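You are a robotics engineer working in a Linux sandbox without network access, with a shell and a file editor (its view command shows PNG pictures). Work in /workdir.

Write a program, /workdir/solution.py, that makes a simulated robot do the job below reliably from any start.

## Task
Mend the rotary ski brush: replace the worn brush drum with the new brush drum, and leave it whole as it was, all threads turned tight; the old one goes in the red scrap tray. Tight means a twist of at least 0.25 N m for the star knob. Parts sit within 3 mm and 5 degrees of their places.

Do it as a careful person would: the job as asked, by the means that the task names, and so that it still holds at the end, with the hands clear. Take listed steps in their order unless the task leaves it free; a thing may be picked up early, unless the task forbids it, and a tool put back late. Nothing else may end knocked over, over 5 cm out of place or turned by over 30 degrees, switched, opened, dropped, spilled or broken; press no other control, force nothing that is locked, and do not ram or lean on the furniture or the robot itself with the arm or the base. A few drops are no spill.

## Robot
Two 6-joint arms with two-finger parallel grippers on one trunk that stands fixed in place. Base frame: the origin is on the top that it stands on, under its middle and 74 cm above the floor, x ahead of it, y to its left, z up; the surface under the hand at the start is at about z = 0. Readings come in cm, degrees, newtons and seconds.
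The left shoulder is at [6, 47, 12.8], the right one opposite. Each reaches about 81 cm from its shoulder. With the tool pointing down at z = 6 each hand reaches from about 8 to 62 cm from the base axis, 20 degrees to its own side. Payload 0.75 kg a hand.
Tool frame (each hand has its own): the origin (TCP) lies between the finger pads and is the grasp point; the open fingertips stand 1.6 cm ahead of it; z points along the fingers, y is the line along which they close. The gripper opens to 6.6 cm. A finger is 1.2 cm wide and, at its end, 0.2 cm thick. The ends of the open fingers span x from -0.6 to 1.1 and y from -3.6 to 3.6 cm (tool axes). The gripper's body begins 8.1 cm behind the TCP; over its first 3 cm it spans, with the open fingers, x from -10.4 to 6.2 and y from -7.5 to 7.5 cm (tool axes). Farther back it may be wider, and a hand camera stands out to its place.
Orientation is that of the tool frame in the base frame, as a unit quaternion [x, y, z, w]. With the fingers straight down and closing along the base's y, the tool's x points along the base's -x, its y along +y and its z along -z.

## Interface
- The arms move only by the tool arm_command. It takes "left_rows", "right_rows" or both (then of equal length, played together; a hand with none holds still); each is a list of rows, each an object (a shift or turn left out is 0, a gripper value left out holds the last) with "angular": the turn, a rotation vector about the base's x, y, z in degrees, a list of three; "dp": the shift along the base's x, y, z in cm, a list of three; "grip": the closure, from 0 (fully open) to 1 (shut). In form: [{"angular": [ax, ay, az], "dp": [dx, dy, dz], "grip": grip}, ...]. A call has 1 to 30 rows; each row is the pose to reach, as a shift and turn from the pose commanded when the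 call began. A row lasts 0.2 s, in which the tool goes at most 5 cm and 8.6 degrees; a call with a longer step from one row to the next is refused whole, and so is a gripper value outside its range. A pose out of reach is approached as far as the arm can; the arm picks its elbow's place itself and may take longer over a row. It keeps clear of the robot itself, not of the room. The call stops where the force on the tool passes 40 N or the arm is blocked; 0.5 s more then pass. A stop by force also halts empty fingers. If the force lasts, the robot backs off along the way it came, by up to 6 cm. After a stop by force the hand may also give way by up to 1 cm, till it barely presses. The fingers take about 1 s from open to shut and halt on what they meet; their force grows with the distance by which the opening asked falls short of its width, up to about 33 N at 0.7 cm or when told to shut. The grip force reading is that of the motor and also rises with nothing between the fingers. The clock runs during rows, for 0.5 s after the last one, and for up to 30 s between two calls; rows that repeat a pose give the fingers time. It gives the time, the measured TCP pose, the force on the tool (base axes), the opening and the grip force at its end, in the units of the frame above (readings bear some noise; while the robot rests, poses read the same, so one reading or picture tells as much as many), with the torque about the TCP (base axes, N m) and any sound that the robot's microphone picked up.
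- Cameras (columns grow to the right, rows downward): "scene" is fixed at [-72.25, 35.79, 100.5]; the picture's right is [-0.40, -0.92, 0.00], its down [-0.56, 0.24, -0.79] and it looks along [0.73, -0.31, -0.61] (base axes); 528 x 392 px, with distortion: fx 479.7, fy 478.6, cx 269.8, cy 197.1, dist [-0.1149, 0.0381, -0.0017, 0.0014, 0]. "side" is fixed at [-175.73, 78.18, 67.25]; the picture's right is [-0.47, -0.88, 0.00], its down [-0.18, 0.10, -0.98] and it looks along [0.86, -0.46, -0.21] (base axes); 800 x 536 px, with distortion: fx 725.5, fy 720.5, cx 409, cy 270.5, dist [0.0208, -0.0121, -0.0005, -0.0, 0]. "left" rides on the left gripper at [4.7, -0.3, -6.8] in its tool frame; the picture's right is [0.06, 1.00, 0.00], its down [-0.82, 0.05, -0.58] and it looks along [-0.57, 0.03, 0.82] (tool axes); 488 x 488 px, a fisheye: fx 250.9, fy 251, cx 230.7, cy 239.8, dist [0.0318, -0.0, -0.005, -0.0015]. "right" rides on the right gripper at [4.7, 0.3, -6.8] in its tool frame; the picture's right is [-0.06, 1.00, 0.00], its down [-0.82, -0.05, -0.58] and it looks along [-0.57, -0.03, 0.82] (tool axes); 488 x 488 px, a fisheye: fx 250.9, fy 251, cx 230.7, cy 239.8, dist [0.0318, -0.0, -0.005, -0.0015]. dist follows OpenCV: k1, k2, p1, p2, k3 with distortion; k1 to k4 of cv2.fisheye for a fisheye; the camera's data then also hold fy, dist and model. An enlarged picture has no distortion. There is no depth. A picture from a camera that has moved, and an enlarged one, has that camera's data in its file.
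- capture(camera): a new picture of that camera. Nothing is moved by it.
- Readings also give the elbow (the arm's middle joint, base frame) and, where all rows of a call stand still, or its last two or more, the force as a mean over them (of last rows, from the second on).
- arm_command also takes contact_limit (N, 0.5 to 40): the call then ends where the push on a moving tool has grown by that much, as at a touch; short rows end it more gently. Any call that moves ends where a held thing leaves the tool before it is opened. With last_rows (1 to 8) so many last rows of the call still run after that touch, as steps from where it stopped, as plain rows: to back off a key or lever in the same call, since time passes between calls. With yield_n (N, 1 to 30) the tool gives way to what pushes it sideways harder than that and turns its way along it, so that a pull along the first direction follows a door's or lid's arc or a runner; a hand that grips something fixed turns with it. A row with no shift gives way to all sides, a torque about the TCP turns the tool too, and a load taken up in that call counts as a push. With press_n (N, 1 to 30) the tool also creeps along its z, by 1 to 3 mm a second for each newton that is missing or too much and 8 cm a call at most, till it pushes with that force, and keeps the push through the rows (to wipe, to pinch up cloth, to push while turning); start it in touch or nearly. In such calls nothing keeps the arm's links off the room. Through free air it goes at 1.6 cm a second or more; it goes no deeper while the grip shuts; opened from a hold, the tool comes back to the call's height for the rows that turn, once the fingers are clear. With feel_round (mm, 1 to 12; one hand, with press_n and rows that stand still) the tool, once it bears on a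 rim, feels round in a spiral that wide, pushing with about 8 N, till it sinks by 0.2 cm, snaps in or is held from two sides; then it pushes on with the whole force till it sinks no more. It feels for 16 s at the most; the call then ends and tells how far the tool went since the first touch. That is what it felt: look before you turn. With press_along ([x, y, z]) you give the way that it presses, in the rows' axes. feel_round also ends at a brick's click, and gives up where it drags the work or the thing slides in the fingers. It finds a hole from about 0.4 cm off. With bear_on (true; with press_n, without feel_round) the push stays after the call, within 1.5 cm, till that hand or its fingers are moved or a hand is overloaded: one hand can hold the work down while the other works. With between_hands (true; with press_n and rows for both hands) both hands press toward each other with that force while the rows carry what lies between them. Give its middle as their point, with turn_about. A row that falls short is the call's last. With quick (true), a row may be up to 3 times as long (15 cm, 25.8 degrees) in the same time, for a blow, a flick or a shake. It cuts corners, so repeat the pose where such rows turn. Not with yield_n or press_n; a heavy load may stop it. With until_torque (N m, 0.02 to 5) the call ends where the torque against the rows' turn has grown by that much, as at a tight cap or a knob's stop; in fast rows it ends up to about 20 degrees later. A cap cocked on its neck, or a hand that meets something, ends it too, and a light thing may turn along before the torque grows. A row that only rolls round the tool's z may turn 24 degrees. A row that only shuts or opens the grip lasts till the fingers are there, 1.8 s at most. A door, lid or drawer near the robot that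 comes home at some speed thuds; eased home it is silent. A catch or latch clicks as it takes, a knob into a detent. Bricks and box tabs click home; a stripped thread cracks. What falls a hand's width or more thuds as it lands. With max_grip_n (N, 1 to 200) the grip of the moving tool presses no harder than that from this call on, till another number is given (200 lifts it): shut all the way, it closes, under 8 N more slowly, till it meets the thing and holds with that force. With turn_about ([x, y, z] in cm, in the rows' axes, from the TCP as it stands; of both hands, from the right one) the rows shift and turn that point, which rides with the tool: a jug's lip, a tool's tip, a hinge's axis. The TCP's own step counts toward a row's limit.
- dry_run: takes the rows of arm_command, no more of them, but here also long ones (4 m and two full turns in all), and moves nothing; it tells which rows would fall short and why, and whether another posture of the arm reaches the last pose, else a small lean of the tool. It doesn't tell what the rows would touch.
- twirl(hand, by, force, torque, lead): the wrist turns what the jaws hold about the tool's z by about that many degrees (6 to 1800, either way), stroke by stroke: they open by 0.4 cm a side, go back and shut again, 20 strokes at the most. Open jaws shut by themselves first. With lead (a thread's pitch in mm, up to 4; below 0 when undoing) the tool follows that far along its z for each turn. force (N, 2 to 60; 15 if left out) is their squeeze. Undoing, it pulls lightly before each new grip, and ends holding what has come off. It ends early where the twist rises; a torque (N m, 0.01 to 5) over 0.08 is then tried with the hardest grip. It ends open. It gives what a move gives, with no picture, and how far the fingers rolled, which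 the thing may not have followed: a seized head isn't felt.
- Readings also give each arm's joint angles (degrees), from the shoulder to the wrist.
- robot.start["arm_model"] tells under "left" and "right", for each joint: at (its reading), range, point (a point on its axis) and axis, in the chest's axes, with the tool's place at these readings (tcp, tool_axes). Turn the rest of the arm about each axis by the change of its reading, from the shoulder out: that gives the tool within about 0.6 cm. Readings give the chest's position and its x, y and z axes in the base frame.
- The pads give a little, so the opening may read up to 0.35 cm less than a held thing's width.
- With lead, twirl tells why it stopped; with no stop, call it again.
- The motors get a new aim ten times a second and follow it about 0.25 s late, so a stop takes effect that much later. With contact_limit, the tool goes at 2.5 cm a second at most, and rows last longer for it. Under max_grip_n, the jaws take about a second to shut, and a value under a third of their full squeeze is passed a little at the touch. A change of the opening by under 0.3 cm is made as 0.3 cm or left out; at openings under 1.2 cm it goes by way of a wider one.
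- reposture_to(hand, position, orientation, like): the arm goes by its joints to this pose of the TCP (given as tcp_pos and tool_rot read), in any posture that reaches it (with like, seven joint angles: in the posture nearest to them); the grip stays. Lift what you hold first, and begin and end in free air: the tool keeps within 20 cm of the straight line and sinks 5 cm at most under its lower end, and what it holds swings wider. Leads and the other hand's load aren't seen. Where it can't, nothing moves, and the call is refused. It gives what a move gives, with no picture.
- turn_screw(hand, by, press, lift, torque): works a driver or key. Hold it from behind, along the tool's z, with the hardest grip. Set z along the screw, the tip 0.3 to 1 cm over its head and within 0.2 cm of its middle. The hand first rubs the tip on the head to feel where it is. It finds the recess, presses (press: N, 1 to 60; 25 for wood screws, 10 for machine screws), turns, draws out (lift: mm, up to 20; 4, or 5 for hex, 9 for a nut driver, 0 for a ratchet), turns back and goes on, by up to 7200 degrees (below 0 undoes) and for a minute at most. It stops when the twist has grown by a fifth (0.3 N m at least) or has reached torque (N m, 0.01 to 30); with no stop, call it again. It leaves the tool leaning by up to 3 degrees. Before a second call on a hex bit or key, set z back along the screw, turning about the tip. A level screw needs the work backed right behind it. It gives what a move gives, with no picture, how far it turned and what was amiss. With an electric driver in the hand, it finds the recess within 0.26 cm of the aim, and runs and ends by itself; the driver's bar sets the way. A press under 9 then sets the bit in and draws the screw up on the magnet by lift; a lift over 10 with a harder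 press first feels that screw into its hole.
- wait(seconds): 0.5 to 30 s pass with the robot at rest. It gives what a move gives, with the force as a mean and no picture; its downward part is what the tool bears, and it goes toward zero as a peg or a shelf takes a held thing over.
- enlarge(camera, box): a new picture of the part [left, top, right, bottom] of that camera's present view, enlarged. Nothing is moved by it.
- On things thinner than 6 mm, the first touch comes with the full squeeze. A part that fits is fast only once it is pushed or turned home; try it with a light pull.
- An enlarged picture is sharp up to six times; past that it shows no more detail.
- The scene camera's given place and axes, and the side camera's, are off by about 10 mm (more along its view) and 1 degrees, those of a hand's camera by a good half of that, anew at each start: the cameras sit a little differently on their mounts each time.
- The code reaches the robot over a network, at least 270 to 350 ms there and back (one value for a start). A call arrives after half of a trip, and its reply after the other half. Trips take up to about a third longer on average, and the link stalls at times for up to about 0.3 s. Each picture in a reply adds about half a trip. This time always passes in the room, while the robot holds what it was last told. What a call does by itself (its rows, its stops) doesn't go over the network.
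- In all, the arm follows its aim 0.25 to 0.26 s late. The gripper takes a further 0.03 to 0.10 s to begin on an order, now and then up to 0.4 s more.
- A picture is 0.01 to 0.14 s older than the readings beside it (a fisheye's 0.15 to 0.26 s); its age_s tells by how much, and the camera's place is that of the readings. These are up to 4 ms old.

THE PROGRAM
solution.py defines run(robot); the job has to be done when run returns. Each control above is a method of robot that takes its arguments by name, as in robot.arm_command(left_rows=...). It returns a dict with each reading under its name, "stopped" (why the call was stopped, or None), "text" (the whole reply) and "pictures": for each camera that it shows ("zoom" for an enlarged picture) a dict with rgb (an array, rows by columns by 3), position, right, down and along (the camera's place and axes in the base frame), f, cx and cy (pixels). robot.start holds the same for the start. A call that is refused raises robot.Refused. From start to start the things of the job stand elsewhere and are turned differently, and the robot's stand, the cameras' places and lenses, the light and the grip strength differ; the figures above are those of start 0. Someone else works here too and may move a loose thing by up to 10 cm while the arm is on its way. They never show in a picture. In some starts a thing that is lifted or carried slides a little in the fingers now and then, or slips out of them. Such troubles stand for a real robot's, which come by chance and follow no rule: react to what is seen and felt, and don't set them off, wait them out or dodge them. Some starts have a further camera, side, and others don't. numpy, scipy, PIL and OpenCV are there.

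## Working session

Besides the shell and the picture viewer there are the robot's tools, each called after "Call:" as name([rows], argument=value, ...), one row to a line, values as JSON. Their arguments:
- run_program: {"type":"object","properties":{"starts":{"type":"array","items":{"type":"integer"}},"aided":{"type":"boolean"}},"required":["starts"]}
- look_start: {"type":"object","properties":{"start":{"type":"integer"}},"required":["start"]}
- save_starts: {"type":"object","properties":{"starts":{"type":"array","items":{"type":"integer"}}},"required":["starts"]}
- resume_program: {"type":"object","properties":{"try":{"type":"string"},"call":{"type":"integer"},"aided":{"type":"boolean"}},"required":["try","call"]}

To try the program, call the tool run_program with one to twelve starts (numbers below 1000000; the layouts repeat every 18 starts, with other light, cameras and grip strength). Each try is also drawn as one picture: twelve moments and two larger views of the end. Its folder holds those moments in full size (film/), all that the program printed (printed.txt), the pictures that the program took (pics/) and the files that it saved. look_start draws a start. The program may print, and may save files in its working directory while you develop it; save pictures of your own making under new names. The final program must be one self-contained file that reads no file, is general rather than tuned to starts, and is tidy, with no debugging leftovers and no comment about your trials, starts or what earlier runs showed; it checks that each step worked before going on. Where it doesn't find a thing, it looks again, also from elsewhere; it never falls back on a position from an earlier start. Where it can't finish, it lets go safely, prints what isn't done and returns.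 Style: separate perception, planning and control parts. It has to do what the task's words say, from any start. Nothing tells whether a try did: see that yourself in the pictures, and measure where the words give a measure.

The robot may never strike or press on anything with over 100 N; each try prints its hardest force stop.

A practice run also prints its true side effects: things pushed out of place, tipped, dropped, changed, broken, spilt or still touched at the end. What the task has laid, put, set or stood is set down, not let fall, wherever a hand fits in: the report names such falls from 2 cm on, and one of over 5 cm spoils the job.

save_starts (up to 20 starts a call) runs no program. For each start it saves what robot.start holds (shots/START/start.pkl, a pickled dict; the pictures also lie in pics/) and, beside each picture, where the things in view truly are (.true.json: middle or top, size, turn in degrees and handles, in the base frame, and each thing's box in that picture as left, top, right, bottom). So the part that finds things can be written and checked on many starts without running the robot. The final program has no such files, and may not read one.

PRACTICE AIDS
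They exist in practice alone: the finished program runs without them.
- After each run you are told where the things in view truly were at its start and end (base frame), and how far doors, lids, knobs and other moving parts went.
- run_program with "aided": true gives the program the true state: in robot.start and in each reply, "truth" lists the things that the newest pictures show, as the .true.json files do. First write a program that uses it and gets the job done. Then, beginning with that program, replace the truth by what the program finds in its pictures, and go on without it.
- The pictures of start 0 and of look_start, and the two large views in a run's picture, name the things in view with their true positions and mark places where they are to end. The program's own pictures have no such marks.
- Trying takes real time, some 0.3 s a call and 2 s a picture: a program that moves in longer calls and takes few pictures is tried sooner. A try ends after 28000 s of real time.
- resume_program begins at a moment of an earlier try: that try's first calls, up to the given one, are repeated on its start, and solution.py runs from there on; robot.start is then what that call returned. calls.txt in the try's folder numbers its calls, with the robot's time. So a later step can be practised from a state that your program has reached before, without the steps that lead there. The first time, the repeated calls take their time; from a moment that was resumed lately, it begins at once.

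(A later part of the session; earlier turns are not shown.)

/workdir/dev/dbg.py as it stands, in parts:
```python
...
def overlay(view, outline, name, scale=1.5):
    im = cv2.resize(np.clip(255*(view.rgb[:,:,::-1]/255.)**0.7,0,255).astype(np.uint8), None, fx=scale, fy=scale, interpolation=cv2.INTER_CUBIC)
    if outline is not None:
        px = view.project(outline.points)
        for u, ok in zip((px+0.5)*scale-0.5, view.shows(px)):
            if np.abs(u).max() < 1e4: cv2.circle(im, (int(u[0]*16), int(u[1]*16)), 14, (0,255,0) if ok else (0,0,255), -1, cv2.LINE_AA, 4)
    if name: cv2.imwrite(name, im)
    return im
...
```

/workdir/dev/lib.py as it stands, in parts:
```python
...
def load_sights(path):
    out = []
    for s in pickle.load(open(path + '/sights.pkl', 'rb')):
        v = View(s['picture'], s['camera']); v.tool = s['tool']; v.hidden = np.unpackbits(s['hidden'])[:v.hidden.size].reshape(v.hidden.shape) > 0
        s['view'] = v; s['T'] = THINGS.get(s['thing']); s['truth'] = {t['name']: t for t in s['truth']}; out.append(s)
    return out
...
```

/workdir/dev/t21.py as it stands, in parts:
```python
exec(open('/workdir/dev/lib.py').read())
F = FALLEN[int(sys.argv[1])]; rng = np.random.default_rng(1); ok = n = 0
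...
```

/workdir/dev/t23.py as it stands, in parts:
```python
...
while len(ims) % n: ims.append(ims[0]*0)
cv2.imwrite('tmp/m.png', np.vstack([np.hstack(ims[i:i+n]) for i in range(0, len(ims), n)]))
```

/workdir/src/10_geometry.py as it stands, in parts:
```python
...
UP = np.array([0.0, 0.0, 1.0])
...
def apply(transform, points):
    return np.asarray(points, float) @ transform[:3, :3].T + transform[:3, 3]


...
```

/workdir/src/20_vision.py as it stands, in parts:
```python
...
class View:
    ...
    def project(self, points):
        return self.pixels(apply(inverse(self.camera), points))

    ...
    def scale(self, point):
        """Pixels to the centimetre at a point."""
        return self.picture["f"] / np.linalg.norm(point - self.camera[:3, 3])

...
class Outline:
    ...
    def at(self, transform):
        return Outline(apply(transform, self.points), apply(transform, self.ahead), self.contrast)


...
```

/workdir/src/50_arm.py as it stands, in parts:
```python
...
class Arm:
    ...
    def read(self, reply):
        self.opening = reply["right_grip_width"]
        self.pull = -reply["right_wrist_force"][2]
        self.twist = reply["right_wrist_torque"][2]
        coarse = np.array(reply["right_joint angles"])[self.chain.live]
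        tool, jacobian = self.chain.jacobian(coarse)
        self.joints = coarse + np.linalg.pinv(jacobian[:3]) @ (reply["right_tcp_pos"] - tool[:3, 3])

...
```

```bash
cd /workdir; cat > dev/v.py <<'EOF'
exec(open('/workdir/dev/lib.py').read())
ims=[]
for a in sys.argv[1:]:
    run, ks = a.split(':'); S = load_sights('runs/'+run.replace('_', '_start'))
    for k in ks.split(','):
        s = S[int(k)]; ims.append(cv2.resize(overlay(s['view'], s['T'].outline.at(s['found']), None, 1.5), (500,500), interpolation=cv2.INTER_AREA))
n = min(len(ims), 3)
while len(ims) % n: ims.append(ims[0]*0)
cv2.imwrite('tmp/m.png', np.vstack([np.hstack(ims[i:i+n]) for i in range(0, len(ims), n)]))
EOF
python3 dev/v.py 037_128:44 037_130:27 037_135:60,35,46 037_126:60; grep -E "sight#(3[3-9]|4[0-9])|find|MISHAP|MOVED" runs/037_start135/log.txt | cut -c1-190
```

```text
   find brush [(10.8, -15.5, -42), (11.5, -18.3, -42), (16.8, -23.3, -44), (15.7, -18.5, -23)] | brush [10.6, -16.3, 6.6] y-45.0 t0 f0.0 2.4s
   find new drum [(47.5, -31.1, 30), (16.2, -20.7, 35), (40.4, -8.0, 30), (15.3, -13.6, 10)] | new drum [46.7, -31.5, 3.5] y107.0 t0 f0.0 3.0s
   find scrap tray [(34.0, -18.8, 19), (33.1, -16.4, 19), (23.1, -73.6, 48), (-15.5, -33.8, 46)] | scrap tray [33.0, -19.4, 1.5] y17.0 t0 f0.0 2.4s
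   find new drum [(46.6, -31.7, 35), (17.3, -20.0, 30), (42.2, -8.2, 15), (14.5, -13.2, 5)] | new drum [46.7, -31.5, 3.5] y107.0 t0 f0.0 3.5s
   find scrap tray [(33.0, -19.4, 17), (21.9, -74.0, 135), (18.0, -70.4, 45), (24.4, -77.9, 45)] | scrap tray [33.0, -19.4, 1.5] y17.0 t0 f0.0 2.3s
   sight#33 scrap tray q0.98 [ 33.05 -19.49  -0.23] y16.5 t0.0 d [-0.05  0.23  0.09] | scrap tray [33.0, -19.4, 1.5] y17.0 t0 f0.0 0.1s 
   sight#34 worn drum q0.98 [ 33.24 -19.86   0.38] y-125.2 t0.0 d [0.06 0.02 0.11] | worn drum [33.1, -19.8, 3.9] y-125.0 t0 f0.4 0.5s 
   ** MOVED 232 arm_command new brush drum [46.7, -31.5, 3.5] -> [43.2, -35.2, 3.5] yaw 107.0 105.0 tilt 0
   sight#35 new drum q0.02 [ 45.63 -30.11   1.25] y61.6 t0.0 d [-1.16  1.59  1.47] | new drum [43.2, -35.2, 3.5] y105.0 t0 f0.0 0.5s NONE
   find new drum [(43.2, -35.3, 5), (31.5, -76.3, 66), (5.5, -2.8, 76), (15.4, -15.7, 135)] | new drum [43.2, -35.2, 3.5] y105.0 t0 f0.0 0.7s
   sight#36 new drum q0.93 [ 43.23 -35.4   -0.2 ] y-15.2 t0.0 d [ 0.02 -0.09 -0.2 ] | new drum [43.2, -35.2, 3.5] y105.0 t0 f0.0 0.5s 
   sight#37 F3 q0.16 [ 43.8  -34.78   0.13] y28.3 t0.0 d [0.59 0.53 0.13] | fallen new drum [43.2, -35.2, 3.5] y105.0 t0 f0.0 1.5s NONE
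   sight#38 new drum q1.00 [ 43.18 -35.34  -0.2 ] y-14.8 t0.0 d [-0.05  0.06 -0.01] | new drum [43.2, -35.2, 3.5] y105.0 t0 f0.0 0.5s 
!!!! MISHAP 252 486.5 the new drum slipped out of the fingers p[ 41.09 -32.96  11.01] az-139 err[18.1  -6.39 -9.49] w0.0 F[-0.6, 0.0, -1.6] Tz0.02
   sight#39 stand q0.97 [ 10.74 -16.27   0.1 ] y-45.1 t0.0 d [0.01 0.01 0.01] | stand [10.6, -16.3, 6.6] y-45.0 t0 f0.0 0.1s 
   sight#40 new drum q0.12 [ 10.28 -16.19   3.22] y-77.2 t0.0 d [-0.46  0.08  0.42] | new drum [48.4, -32.0, 2.7] y121.0 t90 f-0.7 0.4s NONE
   find new drum [(48.4, -32.1, 31), (5.3, -2.5, 76), (3.9, -44.0, 108), (13.7, -14.6, 135)] | new drum [48.4, -32.0, 2.7] y121.0 t90 f-0.7 1.1s
   sight#41 new drum q0.19 [ 48.51 -33.03  -0.48] y32.8 t0.0 d [ 0.09 -0.95 -0.48] | new drum [48.4, -32.0, 2.7] y121.0 t90 f-0.7 0.6s NONE
   sight#42 F3 q0.88 [ 48.44 -32.23   0.18] y31.2 t0.0 d [ 0.01 -0.15  0.18] | fallen new drum [48.4, -32.0, 2.7] y121.0 t90 f-0.7 1.7s 
   sight#43 stand q0.97 [ 10.74 -16.3    0.08] y-45.1 t0.0 d [-0.01 -0.03 -0.01] | stand [10.6, -16.3, 6.6] y-45.0 t0 f0.0 0.1s 
   sight#44 F3 q1.00 [ 48.46 -32.1   -0.09] y31.2 t0.0 d [ 0.02  0.13 -0.27] | fallen new drum [48.4, -32.0, 2.7] y121.0 t90 f-0.7 0.4s 
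   sight#45 new drum q0.23 [ 46.81 -44.04   2.06] y-32.5 t1.9 d [-0.11 -0.26 -1.16] | new drum [46.4, -44.0, 6.7] y-152.0 t179 f3.1 0.8s NONE
   sight#46 new drum q0.69 [ 46.5  -44.55  -0.08] y-85.5 t0.0 d [-0.47 -0.26 -0.12] | new drum [46.5, -44.4, 3.5] y-152.0 t180 f0.0 0.5s NONE
   find new drum [(46.5, -44.3, 35), (15.3, -16.7, 135), (-4.6, -3.8, -12), (3.4, -1.3, 56)] | new drum [46.5, -44.4, 3.5] y-152.0 t180 f0.0 0.8s
   sight#47 new drum q0.94 [ 46.52 -44.52  -0.21] y27.8 t0.0 d [ 0.01 -0.18 -0.21] | new drum [46.5, -44.4, 3.5] y-152.0 t180 f0.0 0.7s 
   sight#48 F3 q0.15 [ 46.85 -44.28   0.95] y37.2 t0.0 d [0.34 0.07 0.95] | fallen new drum [46.5, -44.4, 3.5] y-152.0 t180 f0.0 1.6s NONE
   sight#49 new drum q1.00 [ 46.5  -44.5   -0.22] y27.9 t0.0 d [-0.02  0.02 -0.01] | new drum [46.5, -44.4, 3.5] y-152.0 t180 f0.0 0.6s 
```

View /workdir/tmp/m.png

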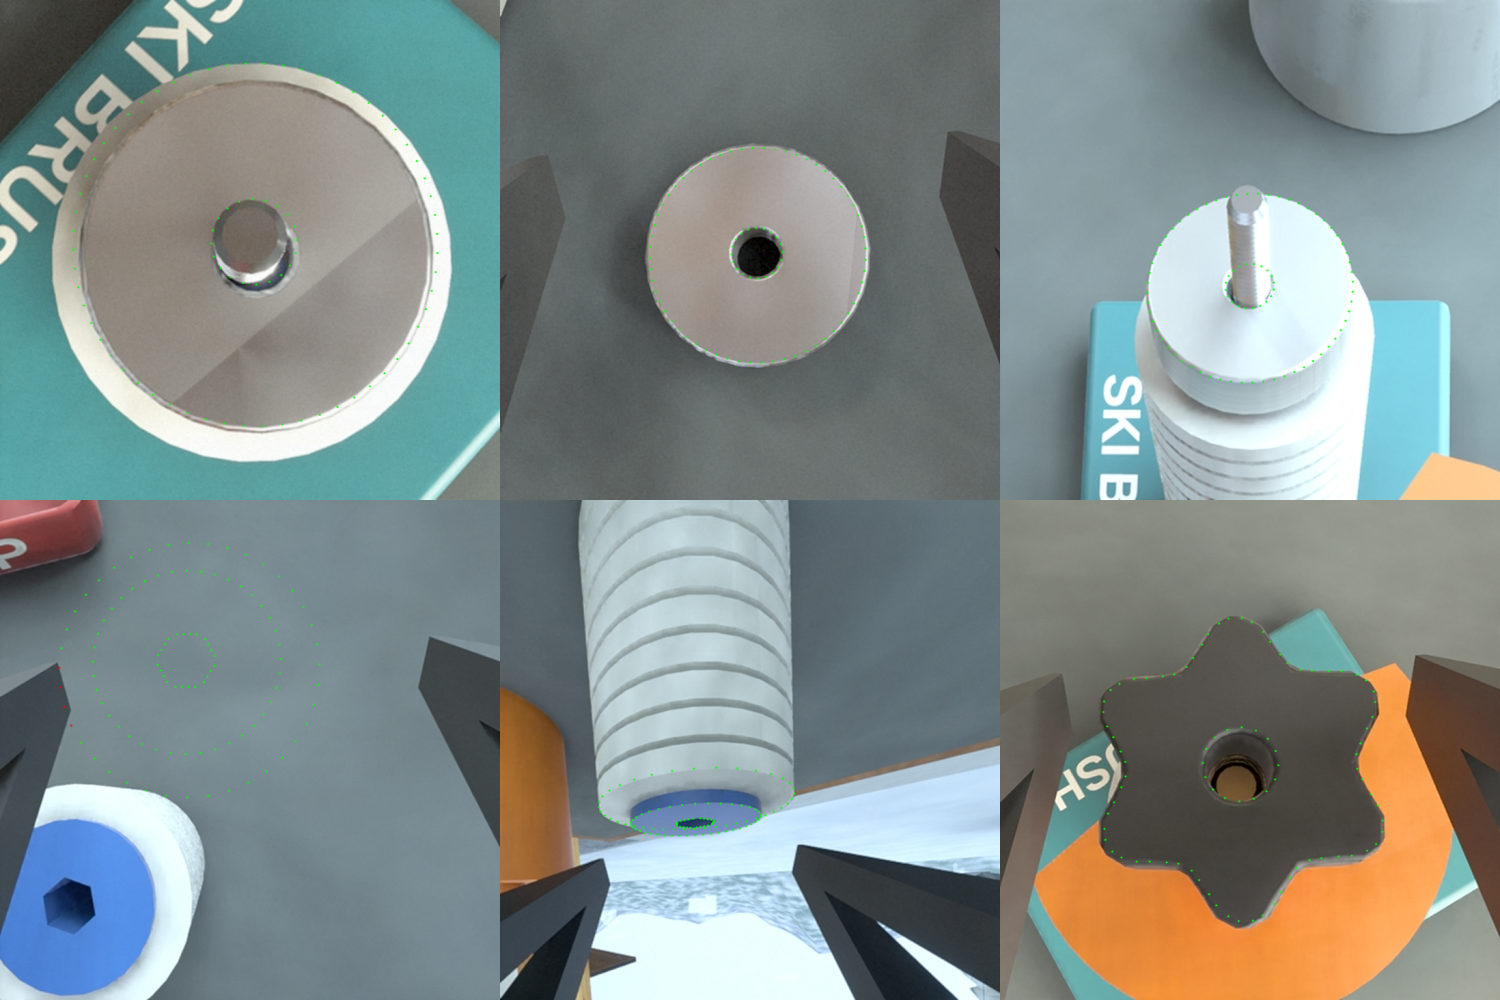

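```bash
cd /workdir; python3 - <<'EOF'
exec(open('/workdir/dev/lib.py').read())
S = load_sights('runs/037_start135'); ims=[]
for k in (38, 49, 44):
    s=S[k]; v=s['view']; T=s['T']; c = v.project(apply(s['found'], T.face*UP)); R = int(1.15*T.radius*v.scale(apply(s['found'], T.face*UP)))
    im = overlay(v, None, None, 2); M = np.float32([[150/R, 0, 300-c[0]*300/R], [0, 150/R, 300-c[1]*300/R]])
    ims.append(cv2.warpAffine(im, M, (600, 600), flags=cv2.INTER_CUBIC))
cv2.imwrite('tmp/m.png', np.hstack(ims))
log = pickle.load(open('runs/037_start135/calls.pkl','rb'))
for t in log[-3][2].get('truth') or log[-1][2]['truth']: print(t)
EOF
ls runs/037_start135; grep -l "t180\|t179" runs/03*/log.txt
```

```text
{'name': 'new brush drum', 'centre': [10.6, -16.3, 6.3], 'size': [5.4, 5.3, 7.0], 'yaw': -105.0, 'tilt': 180, 'foot_top_z': [2.8, 9.8]}
{'name': 'clamp disc', 'centre': [10.5, -16.4, 10.4], 'size': [4.4, 4.4, 1.2], 'yaw': -25.0, 'tilt': 0, 'foot_top_z': [9.8, 11.0]}
{'name': 'dust guard', 'centre': [11.4, -15.5, 7.8], 'size': [7.8, 5.4, 9.2], 'yaw': -44.0, 'tilt': 0, 'foot_top_z': [3.2, 12.4]}
{'name': 'star knob', 'centre': [10.6, -16.3, 13.5], 'size': [4.2, 3.6, 2.3], 'yaw': -70.0, 'tilt': 0, 'foot_top_z': [12.4, 14.7]}
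{'name': 'worn brush drum', 'centre': [33.1, -19.8, 3.9], 'size': [5.4, 5.3, 7.0], 'yaw': -125.0, 'tilt': 0, 'foot_top_z': [0.4, 7.4]}
{'name': 'scrap', 'top': [33.0, -19.4, 0.4], 'size': [13.4, 11.4], 'yaw': 17.0}
{'name': 'red scrap tray', 'centre': [33.0, -19.4, 1.5], 'size': [14.0, 12.0, 3.0], 'yaw': 17.0, 'tilt': 0, 'foot_top_z': [0.0, 3.0]}
{'name': 'leaflet', 'centre': [48.8, 1.5, 13.3], 'size': [42.0, 19.3, 26.5], 'yaw': -39.0, 'tilt': 0, 'foot_top_z': [0.0, 26.5]}
{'name': 'brush stand', 'centre': [10.6, -16.3, 6.6], 'size': [14.0, 11.0, 13.2], 'yaw': -45.0, 'tilt': 0, 'foot_top_z': [0.0, 13.2]}
calls.pkl
calls.txt
film
film.png
log.txt
pics
printed.txt
sights.pkl
solution.py
state1.pkl
state2.pkl
state3.pkl
state4.pkl
state5.pkl
state6.pkl
state7.pkl
state8.pkl
state9.pkl
runs/036_start112/log.txt
runs/037_start135/log.txt
```

View /workdir/tmp/m.png

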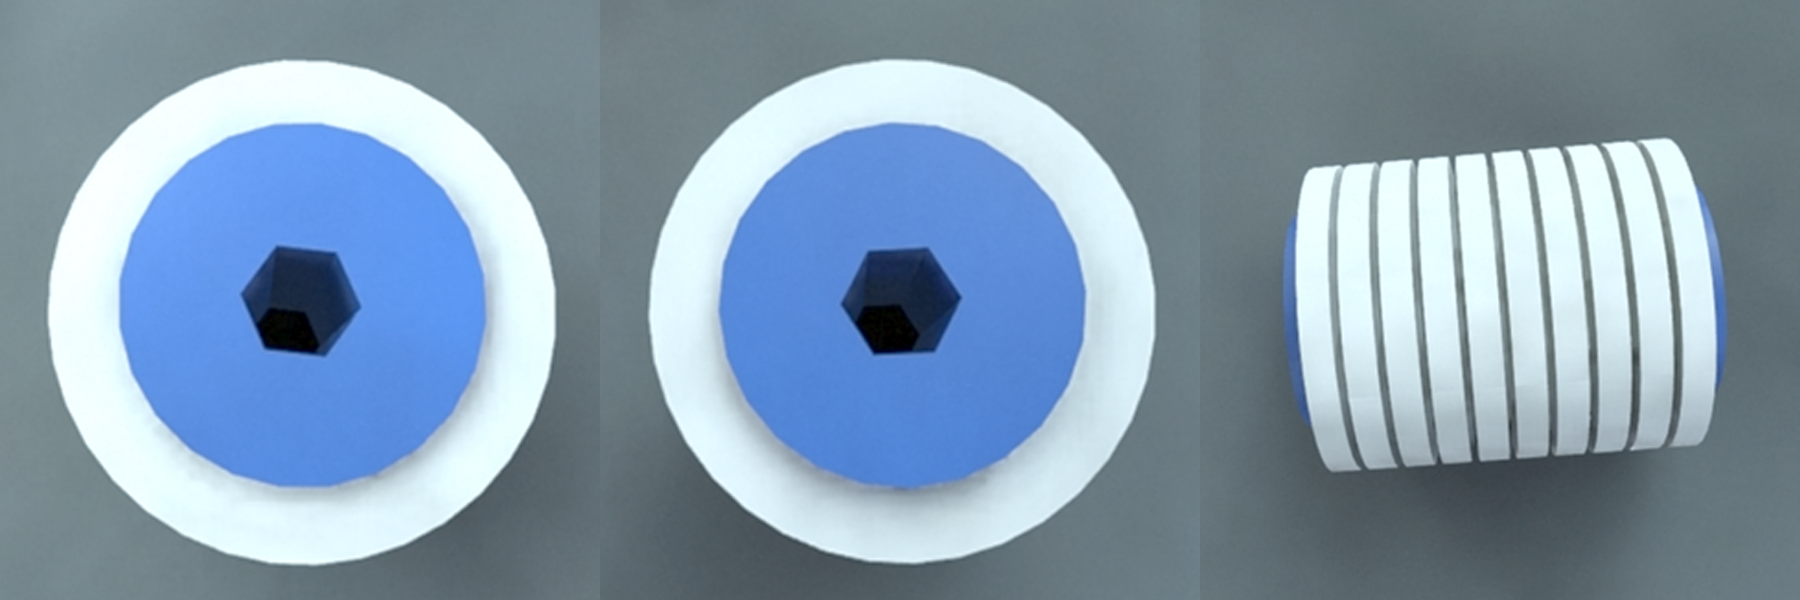

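```bash
cd /workdir; for r in runs/037_start135 runs/036_start1{09,10,11,12,16,17,18}; do echo $r; grep -E "drum slipped|sight#.* F[23] q0\.[6-9]|sight#.* F[23] q1|grip 0.*w5|measure_hold|sight#.*drum q.*t1[78]" $r/log.txt | grep -v measure_hold | cut -c1-170 | head -14; done | head -90
```

```text
runs/037_start135
    [209 427.4] grip 0  p[ 10.8  -16.26   8.34] az0 err[0.07 0.03 0.04] w5.23 F[2.3, 0.8, 3.9] Tz-0.02 
    [247 480.0] grip 0  p[ 43.42 -35.26   5.41] az-155 err[0.24 0.08 0.11] w5.21 F[2.0, 0.4, 2.8] Tz-0.06 
!!!! MISHAP 252 486.5 the new drum slipped out of the fingers p[ 41.09 -32.96  11.01] az-139 err[18.1  -6.39 -9.49] w0.0 F[-0.6, 0.0, -1.6] Tz0.02
   sight#42 F3 q0.88 [ 48.44 -32.23   0.18] y31.2 t0.0 d [ 0.01 -0.15  0.18] | fallen new drum [48.4, -32.0, 2.7] y121.0 t90 f-0.7 1.7s 
   sight#44 F3 q1.00 [ 48.46 -32.1   -0.09] y31.2 t0.0 d [ 0.02  0.13 -0.27] | fallen new drum [48.4, -32.0, 2.7] y121.0 t90 f-0.7 0.4s 
    [275 529.3] grip 0  p[ 46.88 -32.41   2.69] az-148 err[-0.03  0.63  0.12] w5.29 F[-3.5, -0.9, 2.1] Tz0.04 
   sight#45 new drum q0.23 [ 46.81 -44.04   2.06] y-32.5 t1.9 d [-0.11 -0.26 -1.16] | new drum [46.4, -44.0, 6.7] y-152.0 t179 f3.1 0.8s NONE
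   sight#46 new drum q0.69 [ 46.5  -44.55  -0.08] y-85.5 t0.0 d [-0.47 -0.26 -0.12] | new drum [46.5, -44.4, 3.5] y-152.0 t180 f0.0 0.5s NONE
   sight#47 new drum q0.94 [ 46.52 -44.52  -0.21] y27.8 t0.0 d [ 0.01 -0.18 -0.21] | new drum [46.5, -44.4, 3.5] y-152.0 t180 f0.0 0.7s 
   sight#49 new drum q1.00 [ 46.5  -44.5   -0.22] y27.9 t0.0 d [-0.02  0.02 -0.01] | new drum [46.5, -44.4, 3.5] y-152.0 t180 f0.0 0.6s 
    [302 574.4] grip 0  p[ 46.32 -44.43   5.24] az-62 err[-0.18  0.07 -0.04] w5.19 F[3.6, -1.1, 3.2] Tz0.04 
   sight#51 new drum q1.00 [ 10.93 -16.71  15.3 ] y75.1 t3.4 d [-0.   -0.11 -0.07] | new drum [11.0, -16.7, 18.9] y-105.0 t177 f15.2 1.1s 
   sight#53 new drum q0.92 [ 10.75 -16.32   2.73] y-44.2 t0.0 d [ 0.04 -0.04 -0.07] | new drum [10.6, -16.3, 6.3] y-105.0 t180 f2.8 0.5s 
   sight#55 new drum q0.73 [ 10.93 -16.36   2.84] y-44.1 t0.0 d [ 0.21 -0.08  0.04] | new drum [10.6, -16.3, 6.3] y-105.0 t180 f2.8 0.1s 
runs/036_start109
runs/036_start110
    [266 585.6] grip 0  p[ 10.26 -16.5    8.27] az0 err[-0.12 -0.08 -0.03] w5.2 F[-1.1, 0.1, 1.3] Tz0.02 
!!!! MISHAP 272 595.7 the worn drum slipped out of the fingers p[ 19.78 -19.04  22.3 ] az-20 err[-16.92  22.26   1.8 ] w0.0 F[3.3, 3.9, -0.3] Tz0.1
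    [292 617.8] grip 0  p[ 10.23 -16.5    8.25] az-0 err[-0.14 -0.04 -0.05] w5.23 F[1.9, 2.9, 4.4] Tz0.04 
    [323 662.3] grip 0  p[ 51.12 -28.54   5.1 ] az-142 err[-0.09  0.19 -0.22] w5.24 F[-4.1, -1.6, 1.3] Tz0.07 
!!!! MISHAP 329 673.8 the new drum slipped out of the fingers p[ 27.38 -24.14  20.24] az-56 err[ 4.75  2.61 -0.26] w0.0 F[2.3, 0.7, 0.7] Tz-0.05
   sight#92 F3 q0.60 [ 32.74 -20.56   1.01] y111.8 t0.0 d [0.28 1.23 0.51] | fallen new drum [33.1, -20.4, 4.3] y-130.0 t62 f-0.7 1.5s 
   sight#234 F3 q0.60 [ 32.73 -20.56   1.01] y111.9 t0.0 d [0.07 1.14 0.51] | fallen new drum [33.1, -20.4, 4.3] y-130.0 t62 f-0.7 2.1s 
runs/036_start111
    [272 560.4] grip 0  p[  2.78 -16.2    8.36] az-10 err[ 0.13 -0.01  0.06] w5.25 F[-0.4, 0.0, 4.9] Tz0.01 
!!!! MISHAP 278 570.0 the worn drum slipped out of the fingers p[ 20.52 -21.26  22.53] az-33 err[-11.06  16.8    2.03] w0.0 F[1.1, 0.9, 0.4] Tz0.07
runs/036_start112
    [232 468.0] grip 0  p[  5.13 -16.71   8.28] az-50 err[-0.   -0.07 -0.02] w5.22 F[1.2, -0.8, 6.0] Tz0.0 
!!!! MISHAP 241 483.1 the worn drum slipped out of the fingers p[ 51.25 -34.79  16.68] az-95 err[-2.39 -6.08  7.8 ] w0.0 F[-6.8, 0.0, -0.7] Tz-0.1
runs/036_start116
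    [215 464.2] grip 0  p[ 10.33 -16.39   8.17] az0 err[ 0.01 -0.06 -0.13] w5.22 F[1.4, 1.0, 4.1] Tz0.07 
!!!! MISHAP 221 475.4 the worn drum slipped out of the fingers p[ 39.99 -42.27  22.4 ] az-80 err[0.14 0.13 1.9 ] w0.0 F[-3.5, 1.6, -0.2] Tz0.08
   sight#39 F2 q0.75 [ 33.41 -41.06   0.46] y27.7 t0.0 d [ 0.03 -0.18 -0.04] | fallen worn drum [33.8, -40.8, 2.7] y118.0 t90 f-0.9 1.7s 
   sight#41 F2 q0.98 [ 33.4 -40.9  -0. ] y27.7 t0.0 d [-0.01  0.16 -0.46] | fallen worn drum [33.8, -40.8, 2.7] y118.0 t90 f-0.9 0.3s 
    [256 540.7] grip 0  p[ 31.7  -42.2    2.36] az27 err[-0.25 -0.53 -0.42] w5.1 F[-3.0, -0.8, 0.5] Tz0.07 
    [277 572.5] grip 0  p[16.94 -4.02  5.24] az-42 err[-0.26 -0.22 -0.21] w5.22 F[-2.2, -1.5, 1.3] Tz-0.11 
    [305 607.8] grip 0  p[ 15.33 -29.76   5.35] az-25 err[-0.09 -0.12 -0.03] w5.22 F[1.7, -0.8, 3.7] Tz0.08 
!!!! MISHAP 313 619.0 the new drum slipped out of the fingers p[ 10.1  -16.62  20.73] az-25 err[-0.15 -0.2   0.06] w0.0 F[1.1, -1.1, 1.1] Tz0.08
   sight#55 F3 q0.85 [ 21.22 -22.52   0.17] y164.5 t0.0 d [ 0.03  0.01 -0.33] | fallen new drum [21.5, -22.4, 2.7] y-105.0 t90 f-1.1 1.4s 
   sight#57 F3 q1.00 [ 21.16 -22.53   0.07] y164.5 t0.0 d [-0.06 -0.   -0.1 ] | fallen new drum [21.5, -22.4, 2.7] y-105.0 t90 f-1.1 0.4s 
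   sight#59 F3 q1.00 [ 21.19 -22.52   0.03] y164.4 t0.0 d [ 0.03  0.   -0.03] | fallen new drum [21.5, -22.4, 2.7] y-105.0 t90 f-1.1 0.4s 
   sight#61 F3 q1.00 [ 21.17 -22.49   0.  ] y164.4 t0.0 d [-0.02  0.03 -0.03] | fallen new drum [21.5, -22.4, 2.7] y-105.0 t90 f-1.1 0.4s 
   sight#63 F3 q1.00 [ 21.17 -22.49   0.05] y164.5 t0.0 d [0.01 0.   0.05] | fallen new drum [21.5, -22.4, 2.7] y-105.0 t90 f-1.1 0.3s 
   sight#65 F3 q0.95 [ 21.16 -22.49   0.05] y164.5 t0.0 d [-0.01  0.   -0.  ] | fallen new drum [21.5, -22.4, 2.7] y-105.0 t90 f-1.1 0.4s 
runs/036_start117
    [308 623.5] grip 0  p[ 10.72 -16.37   8.16] az-0 err[-0.03 -0.06 -0.14] w5.24 F[1.8, 0.4, 4.8] Tz0.0 
!!!! MISHAP 314 633.2 the worn drum slipped out of the fingers p[ 27.67 -20.15  22.73] az-30 err[-13.5   13.21   2.23] w0.0 F[-2.9, -1.2, -1.5] Tz0.02
    [439 902.7] grip 0  p[ 17.86 -16.93   7.35] az-15 err[-0.06 -0.05  0.03] w5.24 F[0.7, 0.4, 2.4] Tz-0.05 
    [467 939.2] grip 0  p[ 46.78 -31.65   5.16] az-83 err[ 0.02  0.05 -0.09] w5.22 F[-7.8, -0.9, 0.9] Tz-0.12 
!!!! MISHAP 473 948.2 the new drum slipped out of the fingers p[ 22.95 -26.79  20.87] az-40 err[-0.08 -0.2   0.37] w0.0 F[1.1, -0.4, -0.2] Tz-0.1
   sight#114 F3 q0.93 [ 40.68 -33.53   0.32] y-5.8 t0.0 d [ 0.08 -0.16 -0.18] | fallen new drum [40.5, -33.3, 2.7] y-96.0 t90 f-0.8 1.4s 
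   sight#116 F3 q1.00 [ 40.61 -33.4   -0.02] y-5.7 t0.0 d [-0.07  0.13 -0.35] | fallen new drum [40.5, -33.3, 2.7] y-96.0 t90 f-0.8 0.3s 
    [499 987.2] grip 0  p[ 42.14 -33.55   2.23] az-6 err[-0.27  0.02 -0.42] w5.12 F[4.3, 0.7, 0.3] Tz-0.09 
runs/036_start118
    [292 561.7] grip 0  p[  9.34 -16.1    8.38] az-0 err[-0.06 -0.05  0.08] w5.24 F[1.9, 3.1, 4.1] Tz-0.02 
!!!! MISHAP 301 576.0 the worn drum slipped out of the fingers p[ 31.48 -42.35  14.93] az-68 err[ 2.84 -5.73  5.95] w0.0 F[-0.7, -1.7, 1.8] Tz0.04
    [327 620.8] grip 0  p[ 18.57 -36.48   5.38] az-23 err[ 0.   -0.01 -0.1 ] w5.21 F[3.2, -2.1, 3.6] Tz0.04 
    [355 656.4] grip 0  p[ 53.53 -28.75   5.4 ] az-132 err[ 0.02 -0.06 -0.07] w5.24 F[0.2, -1.1, 4.4] Tz0.09 
!!!! MISHAP 361 665.8 the new drum slipped out of the fingers p[ 30.31 -23.51  17.49] az-65 err[ 8.63  2.82 -3.01] w0.0 F[4.4, 1.5, -0.4] Tz0.1
    [384 701.2] grip 0  p[ 37.16 -23.21   5.33] az-64 err[-0.26  0.11 -0.1 ] w5.24 F[-0.5, 0.6, 1.9] Tz-0.07 
```

```bash
cd /workdir; awk '/\[28[0-9] .*put_on/,/MISHAP/' runs/037_start133/log.txt | cut -c1-200 | grep -v "^ *\[.*\] [a-z_]* *[a-z ]*$" | head -80
```

```text
    [286 528.7] follow    p[ 22.62 -26.19  19.87] az-40 err[ 0.03  0.07 -0.13] w4.22 F[-4.1, -3.3, -2.2] Tz-0.09 | clamp disc [22.4, -26.4, 18.9] y-65.0 t1 f18.2 
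   sight#43 new drum q0.81 [ 10.5  -15.88   2.9 ] y-42.6 t0.0 d [0.16 0.1  0.1 ] | new drum [10.6, -16.2, 6.3] y-45.0 t0 f2.8 0.1s 
    [288 531.8] follow    p[ 10.87 -15.91  17.23] az-5 err[ 0.08 -0.03  0.01] w4.22 F[1.2, 0.4, 1.9] Tz-0.06 | clamp disc [10.6, -16.2, 16.4] y-29.0 t1 f15.7 
   sight#44 clamp disc q0.88 [ 10.37 -15.94  15.47] y95.8 t0.6 d [0.07 0.15 0.37] | clamp disc [10.6, -16.2, 16.3] y-29.0 t1 f15.6 0.1s 
    [290 533.6] follow   1  p[ 10.74 -16.03  16.13] az-5 err[ 0.01 -0.01 -0.01] w4.22 F[0.7, 0.5, 2.4] Tz-0.01 | clamp disc [10.5, -16.3, 15.3] y-29.0 t1 f14.6 
    [291 534.6] follow   1  p[ 10.74 -16.02  15.32] az-5 err[ 0.01  0.01 -0.02] w4.22 F[0.3, 0.4, 2.9] Tz0.02 | clamp disc [10.5, -16.3, 14.5] y-29.0 t1 f13.8 
    [292 535.6] follow   p[ 10.67 -16.11  14.85] az-5 err[-0.06 -0.08 -0.09] w4.22 F[0.6, -0.1, 2.2] Tz0.01 | clamp disc [10.4, -16.4, 14.0] y-29.0 t1 f13.4 
    [293 536.7] follow   p[ 10.67 -16.02  14.66] az-5 err[-0.05  0.01  0.12] w4.22 F[1.0, -1.6, 4.4] Tz0.0 | clamp disc [10.4, -16.3, 13.8] y-29.0 t1 f13.2 
    [294 537.7] follow   p[ 10.55 -15.94  14.6 ] az-5 err[-0.17  0.08  0.46] w4.22 F[-0.1, -0.4, 10.6] Tz0.05 | clamp disc [10.3, -16.2, 13.8] y-28.0 t4 f13.0 
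    [294 537.7] lower  True p[ 10.55 -15.94  14.6 ] az-5 err[-0.17  0.08  0.46] w4.22 F[-0.1, -0.4, 10.6] Tz0.05 | clamp disc [10.3, -16.2, 13.8] y-28.0 t4 f13.0 
   >> 295 ['the right tool went since the first touch: [0.25, 0.02, -1.19]', 'stopped in row 3 (right hand): it sank and bears again, or is held from two sides; the commanded pose is now the measured 
    [295 545.8] feel_for_hole   p[ 10.82 -15.92  13.4 ] az-4 err[0.1 0.1 0. ] w4.18 F[0.2, -0.2, 0.4] Tz-0.09 | clamp disc [10.6, -16.2, 12.6] y-25.0 t10 f11.6 
    [296 546.9] follow   p[ 10.8  -15.98  13.41] az-5 err[0.07 0.05 0.22] w4.18 F[5.1, 4.9, -2.3] Tz0.17 | clamp disc [10.6, -16.2, 12.7] y-26.0 t11 f11.5 
    [297 547.9] follow   p[ 10.81 -15.98  12.93] az-5 err[0.09 0.04 0.69] w4.18 F[1.3, -2.5, 6.5] Tz0.01 | clamp disc [10.6, -16.2, 12.2] y-26.0 t10 f11.1 
    [297 547.9] lower  True p[ 10.81 -15.98  12.93] az-5 err[0.09 0.04 0.69] w4.18 F[1.3, -2.5, 6.5] Tz0.01 | clamp disc [10.6, -16.2, 12.2] y-26.0 t10 f11.1 
   >> 298 ['the right tool went since the first touch: [-0.01, 0.02, -1.54]', 'stopped in row 3 (right hand): it sank and bears again, or is held from two sides; the commanded pose is now the measured
    [298 552.2] feel_for_hole   p[ 10.8  -15.93  11.33] az-5 err[0.08 0.1  0.  ] w4.18 F[1.4, 1.3, 0.8] Tz-0.03 | clamp disc [10.6, -16.2, 10.6] y-25.0 t6 f9.7 
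    [299 553.2] follow   p[ 10.82 -15.96  11.48] az-5 err[0.09 0.07 0.44] w4.18 F[-1.5, -5.7, -1.4] Tz-0.04 | clamp disc [10.6, -16.2, 10.7] y-25.0 t6 f9.8 
    [299 553.2] lower  True p[ 10.82 -15.96  11.48] az-5 err[0.09 0.07 0.44] w4.18 F[-1.5, -5.7, -1.4] Tz-0.04 | clamp disc [10.6, -16.2, 10.7] y-25.0 t6 f9.8 
    [300 554.3] follow   0  p[ 10.82 -15.94  11.71] az-5 err[0.1  0.09 0.23] w4.18 F[0.0, -3.7, -3.3] Tz0.0 | clamp disc [10.6, -16.2, 11.0] y-25.0 t6 f10.1 
    [301 555.9] follow  5 1  p[ 10.65 -15.87  16.42] az-4 err[-0.08  0.16  0.43] w5.38 F[0.4, -0.1, -4.5] Tz0.03 
    [303 557.7] follow  7  p[ 10.35 -15.92  18.54] az-0 err[0.02 0.06 0.04] w6.58 F[0.6, -0.2, -4.0] Tz0.01 
   sight#45 stand q0.92 [ 10.35 -16.01   0.06] y-44.2 t0.0 d [ 0.02 -0.03  0.  ] | stand [10.6, -16.2, 6.6] y-45.0 t0 f0.0 0.1s 
   sight#46 clamp disc q0.70 [ 10.33 -15.9    9.77] y-44.2 t0.0 d [-0.02  0.11 -0.03] | clamp disc [10.6, -16.2, 10.4] y-25.0 t0 f9.8 0.1s 
==== step 7 at call 305
    [307 563.0] follow  7  p[ 35.3  -34.78  14.26] az-57 err[-0.18  0.1  -0.1 ] w6.58 F[0.6, 0.8, 1.7] Tz0.02 
   sight#47 dust guard q1.00 [ 35.   -34.14   0.27] y-86.8 t0.0 d [-0.02  0.03  0.01] | dust guard [36.1, -34.8, 4.6] y-87.0 t0 f0.0 1.0s 
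    [309 566.1] follow  4 1  p[ 35.25 -34.82  12.38] az-57 err[-0.21  0.03 -0.09] w4.37 F[1.1, 0.1, 3.3] Tz0.01 
    [310 567.2] follow   p[ 35.33 -34.77  11.42] az-57 err[-0.14  0.09  0.04] w4.37 F[1.2, 0.6, 2.7] Tz0.04 
    [311 568.2] follow   p[ 35.24 -34.73  10.63] az-57 err[-0.23  0.12  0.06] w4.37 F[-0.4, 0.5, 2.9] Tz-0.01 
    [312 569.2] follow   p[ 35.43 -34.75  10.02] az-57 err[-0.03  0.1   0.15] w4.37 F[-2.7, 0.2, 1.0] Tz-0.11 
    [312 569.2] lower  False p[ 35.43 -34.75  10.02] az-57 err[-0.03  0.1   0.15] w4.37 F[-2.7, 0.2, 1.0] Tz-0.11 
    [313 570.7] grip 0  p[ 35.49 -34.79   9.92] az-57 err[0.03 0.06 0.05] w2.21 F[1.8, 0.4, 1.9] Tz-0.01 
    [314 571.7] follow   1  p[ 35.31 -34.79  11.16] az-57 err[-0.15  0.07 -0.21] w2.21 F[0.1, 0.2, -5.0] Tz0.03 | dust guard [36.0, -34.7, 5.9] y-87.0 t1 f1.2 
    [317 575.4] follow    p[ 22.67 -26.35  24.93] az-40 err[ 0.06 -0.06  0.33] w2.21 F[0.8, -0.2, -4.8] Tz0.04 | dust guard [23.4, -25.9, 19.7] y-71.0 t0 f15.1 
   sight#48 clamp disc q0.70 [ 10.52 -15.9    9.93] y-44.2 t0.0 d [0.17 0.11 0.13] | clamp disc [10.6, -16.2, 10.4] y-25.0 t0 f9.8 0.1s 
    [319 578.3] follow    p[ 11.24 -15.99  25.1 ] az-15 err[0.08 0.15 0.26] w2.21 F[-0.1, 0.5, 0.9] Tz-0.06 | dust guard [11.7, -15.2, 20.0] y-45.0 t0 f15.4 
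   sight#49 dust guard q0.82 [ 10.37 -15.76  15.32] y-43.8 t0.9 d [-0.04  0.13 -0.08] | dust guard [11.6, -15.2, 19.9] y-45.0 t0 f15.3 1.1s 
    [321 581.6] follow   1  p[ 11.08 -16.35  16.39] az-15 err[ 0.07 -0.11 -0.06] w2.21 F[0.0, 0.4, 1.9] Tz-0.05 | dust guard [11.6, -15.6, 11.3] y-45.0 t1 f6.6 
    [322 582.7] follow   1  p[ 11.   -16.31  15.52] az-15 err[-0.01 -0.08 -0.12] w2.21 F[1.7, 0.3, 1.9] Tz-0.02 | dust guard [11.4, -15.6, 10.4] y-45.0 t1 f5.7 
    [323 583.7] follow   p[ 10.97 -16.28  15.29] az-15 err[-0.04 -0.04  0.04] w2.21 F[0.3, 0.3, 2.1] Tz0.01 | dust guard [11.4, -15.5, 10.2] y-45.0 t1 f5.5 
    [324 584.8] follow   p[ 10.97 -16.2   14.89] az-15 err[-0.04  0.03  0.04] w2.19 F[0.8, 0.2, 1.8] Tz-0.01 | dust guard [11.4, -15.4, 9.8] y-43.0 t1 f5.1 
    [325 585.8] follow   p[ 10.98 -16.22  14.47] az-15 err[-0.03  0.01  0.03] w2.16 F[1.0, 2.7, 2.9] Tz-0.01 | dust guard [11.4, -15.4, 9.4] y-41.0 t1 f4.7 
    [326 586.8] follow   p[ 11.   -16.23  13.74] az-15 err[-0.01  0.   -0.  ] w2.16 F[1.3, 1.2, 3.3] Tz-0.02 | dust guard [11.4, -15.4, 8.7] y-41.0 t1 f4.0 
    [327 587.9] follow   p[ 10.98 -16.24  13.38] az-15 err[-0.03 -0.    0.03] w2.16 F[1.7, 2.5, 3.2] Tz0.0 | dust guard [11.4, -15.4, 8.3] y-41.0 t1 f3.6 
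    [328 588.9] follow   p[ 11.   -16.21  13.02] az-15 err[-0.01  0.02  0.08] w2.16 F[0.1, 1.9, 2.4] Tz-0.06 | dust guard [11.4, -15.4, 7.9] y-41.0 t1 f3.2 
    [329 589.9] follow   p[ 10.99 -16.19  12.92] az-15 err[-0.02  0.04  0.38] w2.14 F[1.6, -0.4, 9.2] Tz0.0 | dust guard [11.4, -15.4, 7.8] y-41.0 t0 f3.2 
    [329 589.9] lower  True p[ 10.99 -16.19  12.92] az-15 err[-0.02  0.04  0.38] w2.14 F[1.6, -0.4, 9.2] Tz0.0 | dust guard [11.4, -15.4, 7.8] y-41.0 t0 f3.2 
    [330 590.9] follow   0  p[ 10.98 -16.19  12.92] az-15 err[-0.03  0.04  0.  ] w2.14 F[0.1, 0.4, 2.9] Tz-0.12 | dust guard [11.4, -15.4, 7.8] y-41.0 t0 f3.2 
    [331 592.6] follow  3 1  p[ 10.92 -16.29  17.23] az-14 err[-0.09 -0.06 -0.2 ] w3.25 F[0.5, 0.8, -5.0] Tz0.02 
    [333 595.5] follow  7  p[ 10.49 -15.92  18.63] az-0 err[0.14 0.09 0.13] w6.54 F[-3.4, -6.0, -1.8] Tz-0.15 
   sight#50 stand q0.88 [ 10.35 -15.98   0.04] y-44.3 t0.0 d [-0.    0.03 -0.02] | stand [10.6, -16.2, 6.6] y-45.0 t0 f0.0 0.2s 
   sight#51 dust guard q0.91 [ 10.3  -16.05   3.24] y-40.3 t0.0 d [-0.04 -0.07  0.04] | dust guard [11.4, -15.4, 7.8] y-41.0 t0 f3.2 0.6s 
    [337 598.9] follow  7  p[ 10.4  -15.99  18.52] az0 err[ 0.05 -0.01  0.02] w6.54 F[1.8, 2.1, 2.2] Tz-0.03 
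   sight#52 stand q0.86 [ 10.33 -16.     0.04] y-44.3 t0.0 d [-0.01 -0.02 -0.01] | stand [10.6, -16.2, 6.6] y-45.0 t0 f0.0 0.1s 
   sight#53 dust guard q0.92 [ 10.3  -16.05   3.25] y-40.3 t0.0 d [-0.03 -0.05  0.05] | dust guard [11.4, -15.4, 7.8] y-41.0 t0 f3.2 0.6s 
    [341 602.7] follow    p[ 11.   -16.23  15.92] az-10 err[-0.17 -0.08  0.12] w6.54 F[-1.3, 1.0, 3.0] Tz-0.02 
    [342 604.1] follow  4 1  p[ 11.07 -16.21  15.48] az-10 err[-0.1  -0.06  0.08] w4.35 F[-0.2, 0.9, 3.2] Tz0.02 
    [343 605.1] follow   p[ 11.01 -16.24  14.36] az-10 err[-0.16 -0.09  0.06] w4.35 F[-0.2, 0.7, 3.2] Tz0.02 
    [344 606.2] follow   p[ 11.02 -16.23  13.55] az-10 err[-0.15 -0.09  0.05] w4.35 F[0.5, -0.3, 2.5] Tz-0.01 
    [345 607.2] follow   p[ 11.   -16.24  12.87] az-10 err[-0.17 -0.1   0.07] w4.35 F[0.1, 1.8, 4.0] Tz-0.01 
    [345 607.2] lower  False p[ 11.   -16.24  12.87] az-10 err[-0.17 -0.1   0.07] w4.35 F[0.1, 1.8, 4.0] Tz-0.01 
    [346 608.6] grip 0  p[ 11.05 -16.13  12.89] az-10 err[-0.12  0.01  0.09] w2.18 F[0.3, 0.8, 3.1] Tz0.09 
    [347 609.7] follow   1  p[ 11.06 -16.08  14.04] az-10 err[-0.12  0.06 -0.26] w2.14 F[-1.5, 0.1, -5.6] Tz0.02 | dust guard [11.4, -15.3, 8.9] y-37.0 t0 f4.3 
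    [348 611.5] follow   1  p[ 11.14 -16.    25.17] az-9 err[-0.03  0.14  0.01] w2.14 F[-0.3, 1.9, -4.6] Tz0.07 | dust guard [11.6, -15.2, 20.1] y-36.0 t0 f15.5 
!!!! MISHAP 348 611.5 the dust guard is askew p[ 11.14 -16.    25.17] az-9 err[-0.03  0.14  0.01] w2.14 F[-0.3, 1.9, -4.6] Tz0.07 | dust guard [11.6, -15.2, 20.1] y-36.0 t0 f15.5
```

```bash
cd /workdir; grep -B22 -m1 "MISHAP" runs/037_start129/log.txt | cut -c1-200
```

```text
 [349 594.5] start_thread 
 [349 594.5] check_stand 
    [351 598.5] follow    p[ 18.11 -21.96  20.11] az-20 err[ 0.38 -0.31  0.11] w3.55 F[1.1, 0.2, -5.7] Tz-0.03 | star knob [19.0, -22.3, 19.6] y-80.0 t4 f18.3 
   sight#53 dust guard q0.83 [  2.67 -16.18   3.21] y-44.1 t0.0 d [-0.02 -0.    0.01] | dust guard [4.4, -15.5, 7.8] y-44.0 t0 f3.2 0.1s 
    [353 601.3] follow    p[  2.3  -16.21  16.94] az10 err[-0.28 -0.09  0.13] w3.55 F[0.2, 0.9, 2.9] Tz0.02 | star knob [3.2, -16.3, 16.5] y-50.0 t5 f15.1 
 [353 601.3] measure_hold 
   sight#54 star knob q0.84 [  2.43 -16.17  15.37] y10.7 t0.1 d [0.06 0.1  0.04] | star knob [3.2, -16.3, 16.5] y-50.0 t5 f15.1 1.8s 
    [355 604.5] follow   1  p[  2.31 -16.17  15.99] az10 err[-0.21  0.05 -0.08] w3.55 F[-0.3, 0.4, 2.1] Tz0.0 | star knob [3.2, -16.3, 15.6] y-50.0 t5 f14.2 
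    [356 605.6] follow   1  p[  2.41 -16.14  15.32] az10 err[-0.12  0.08  0.05] w3.55 F[0.5, 1.6, 2.1] Tz0.03 | star knob [3.3, -16.3, 14.9] y-50.0 t5 f13.5 
    [357 606.6] follow   1  p[  2.44 -16.03  15.97] az10 err[-0.09  0.19 -0.1 ] w3.55 F[0.2, 1.0, -5.4] Tz0.02 | star knob [3.4, -16.1, 15.5] y-50.0 t5 f14.2 
    [358 607.6] follow   1  p[  2.43 -16.1   15.39] az10 err[-0.1   0.13  0.12] w3.55 F[-0.4, -0.3, 2.9] Tz0.0 | star knob [3.3, -16.2, 15.0] y-51.0 t5 f13.6 
    [359 608.7] follow   1  p[  2.46 -16.15  15.98] az10 err[-0.06  0.07 -0.09] w3.55 F[-0.5, 1.6, -4.8] Tz-0.01 | star knob [3.3, -16.2, 15.6] y-50.0 t5 f14.2 
    [360 609.7] follow   1  p[  2.42 -16.23  15.31] az10 err[-0.11 -0.01  0.04] w3.55 F[-0.5, 1.3, 3.0] Tz-0.01 | star knob [3.3, -16.3, 14.9] y-50.0 t5 f13.5 
    [361 610.7] follow   p[  2.42 -16.27  15.03] az10 err[-0.11 -0.04  0.03] w3.55 F[0.3, 0.6, 2.0] Tz0.04 | star knob [3.3, -16.4, 14.6] y-50.0 t5 f13.2 
    [362 611.7] follow   p[  2.39 -16.27  14.82] az10 err[-0.13 -0.05  0.08] w3.55 F[-0.1, -2.1, 5.8] Tz-0.02 | star knob [3.3, -16.4, 14.4] y-50.0 t5 f13.0 
    [363 612.7] follow   p[  2.39 -16.26  14.82] az10 err[-0.13 -0.04  0.35] w3.55 F[1.3, -0.5, 8.1] Tz-0.01 | star knob [3.3, -16.4, 14.4] y-50.0 t5 f13.0 
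    [363 612.7] lower  True p[  2.39 -16.26  14.82] az10 err[-0.13 -0.04  0.35] w3.55 F[1.3, -0.5, 8.1] Tz-0.01 | star knob [3.3, -16.4, 14.4] y-50.0 t5 f13.0 
    [364 614.9] follow   p[  2.38 -16.35  14.7 ] az-39 err[-0.18 -0.27  0.18] w3.55 F[3.4, 4.8, 1.2] Tz0.13 | star knob [3.2, -16.5, 14.4] y-100.0 t2 f13.1 
    [365 615.9] follow   0  p[  2.43 -16.26  14.91] az-40 err[-0.12 -0.18 -0.09] w3.55 F[-0.1, -2.4, -3.3] Tz-0.06 | star knob [3.3, -16.4, 14.6] y-100.0 t2 f13.3 
    [366 616.9] follow   0  p[  2.42 -16.23  15.07] az-40 err[-0.13 -0.15 -0.18] w3.55 F[-0.8, -1.8, -2.7] Tz-0.09 | star knob [3.2, -16.3, 14.7] y-100.0 t2 f13.5 
    [367 617.9] follow   0  p[  2.44 -16.19  15.48] az-40 err[-0.12 -0.11 -0.02] w3.55 F[-0.7, 0.6, -4.9] Tz-0.03 | star knob [3.3, -16.3, 15.1] y-100.0 t2 f13.9 
    [367 617.9] rises  True p[  2.44 -16.19  15.48] az-40 err[-0.12 -0.11 -0.02] w3.55 F[-0.7, 0.6, -4.9] Tz-0.03 | star knob [3.3, -16.3, 15.1] y-100.0 t2 f13.9 
!!!! MISHAP 367 617.9 the knob's thread did not catch p[  2.44 -16.19  15.48] az-40 err[-0.12 -0.11 -0.02] w3.55 F[-0.7, 0.6, -4.9] Tz-0.03 | star knob [3.3, -16.3, 15.1] y-100.0 t2 f13.9
```

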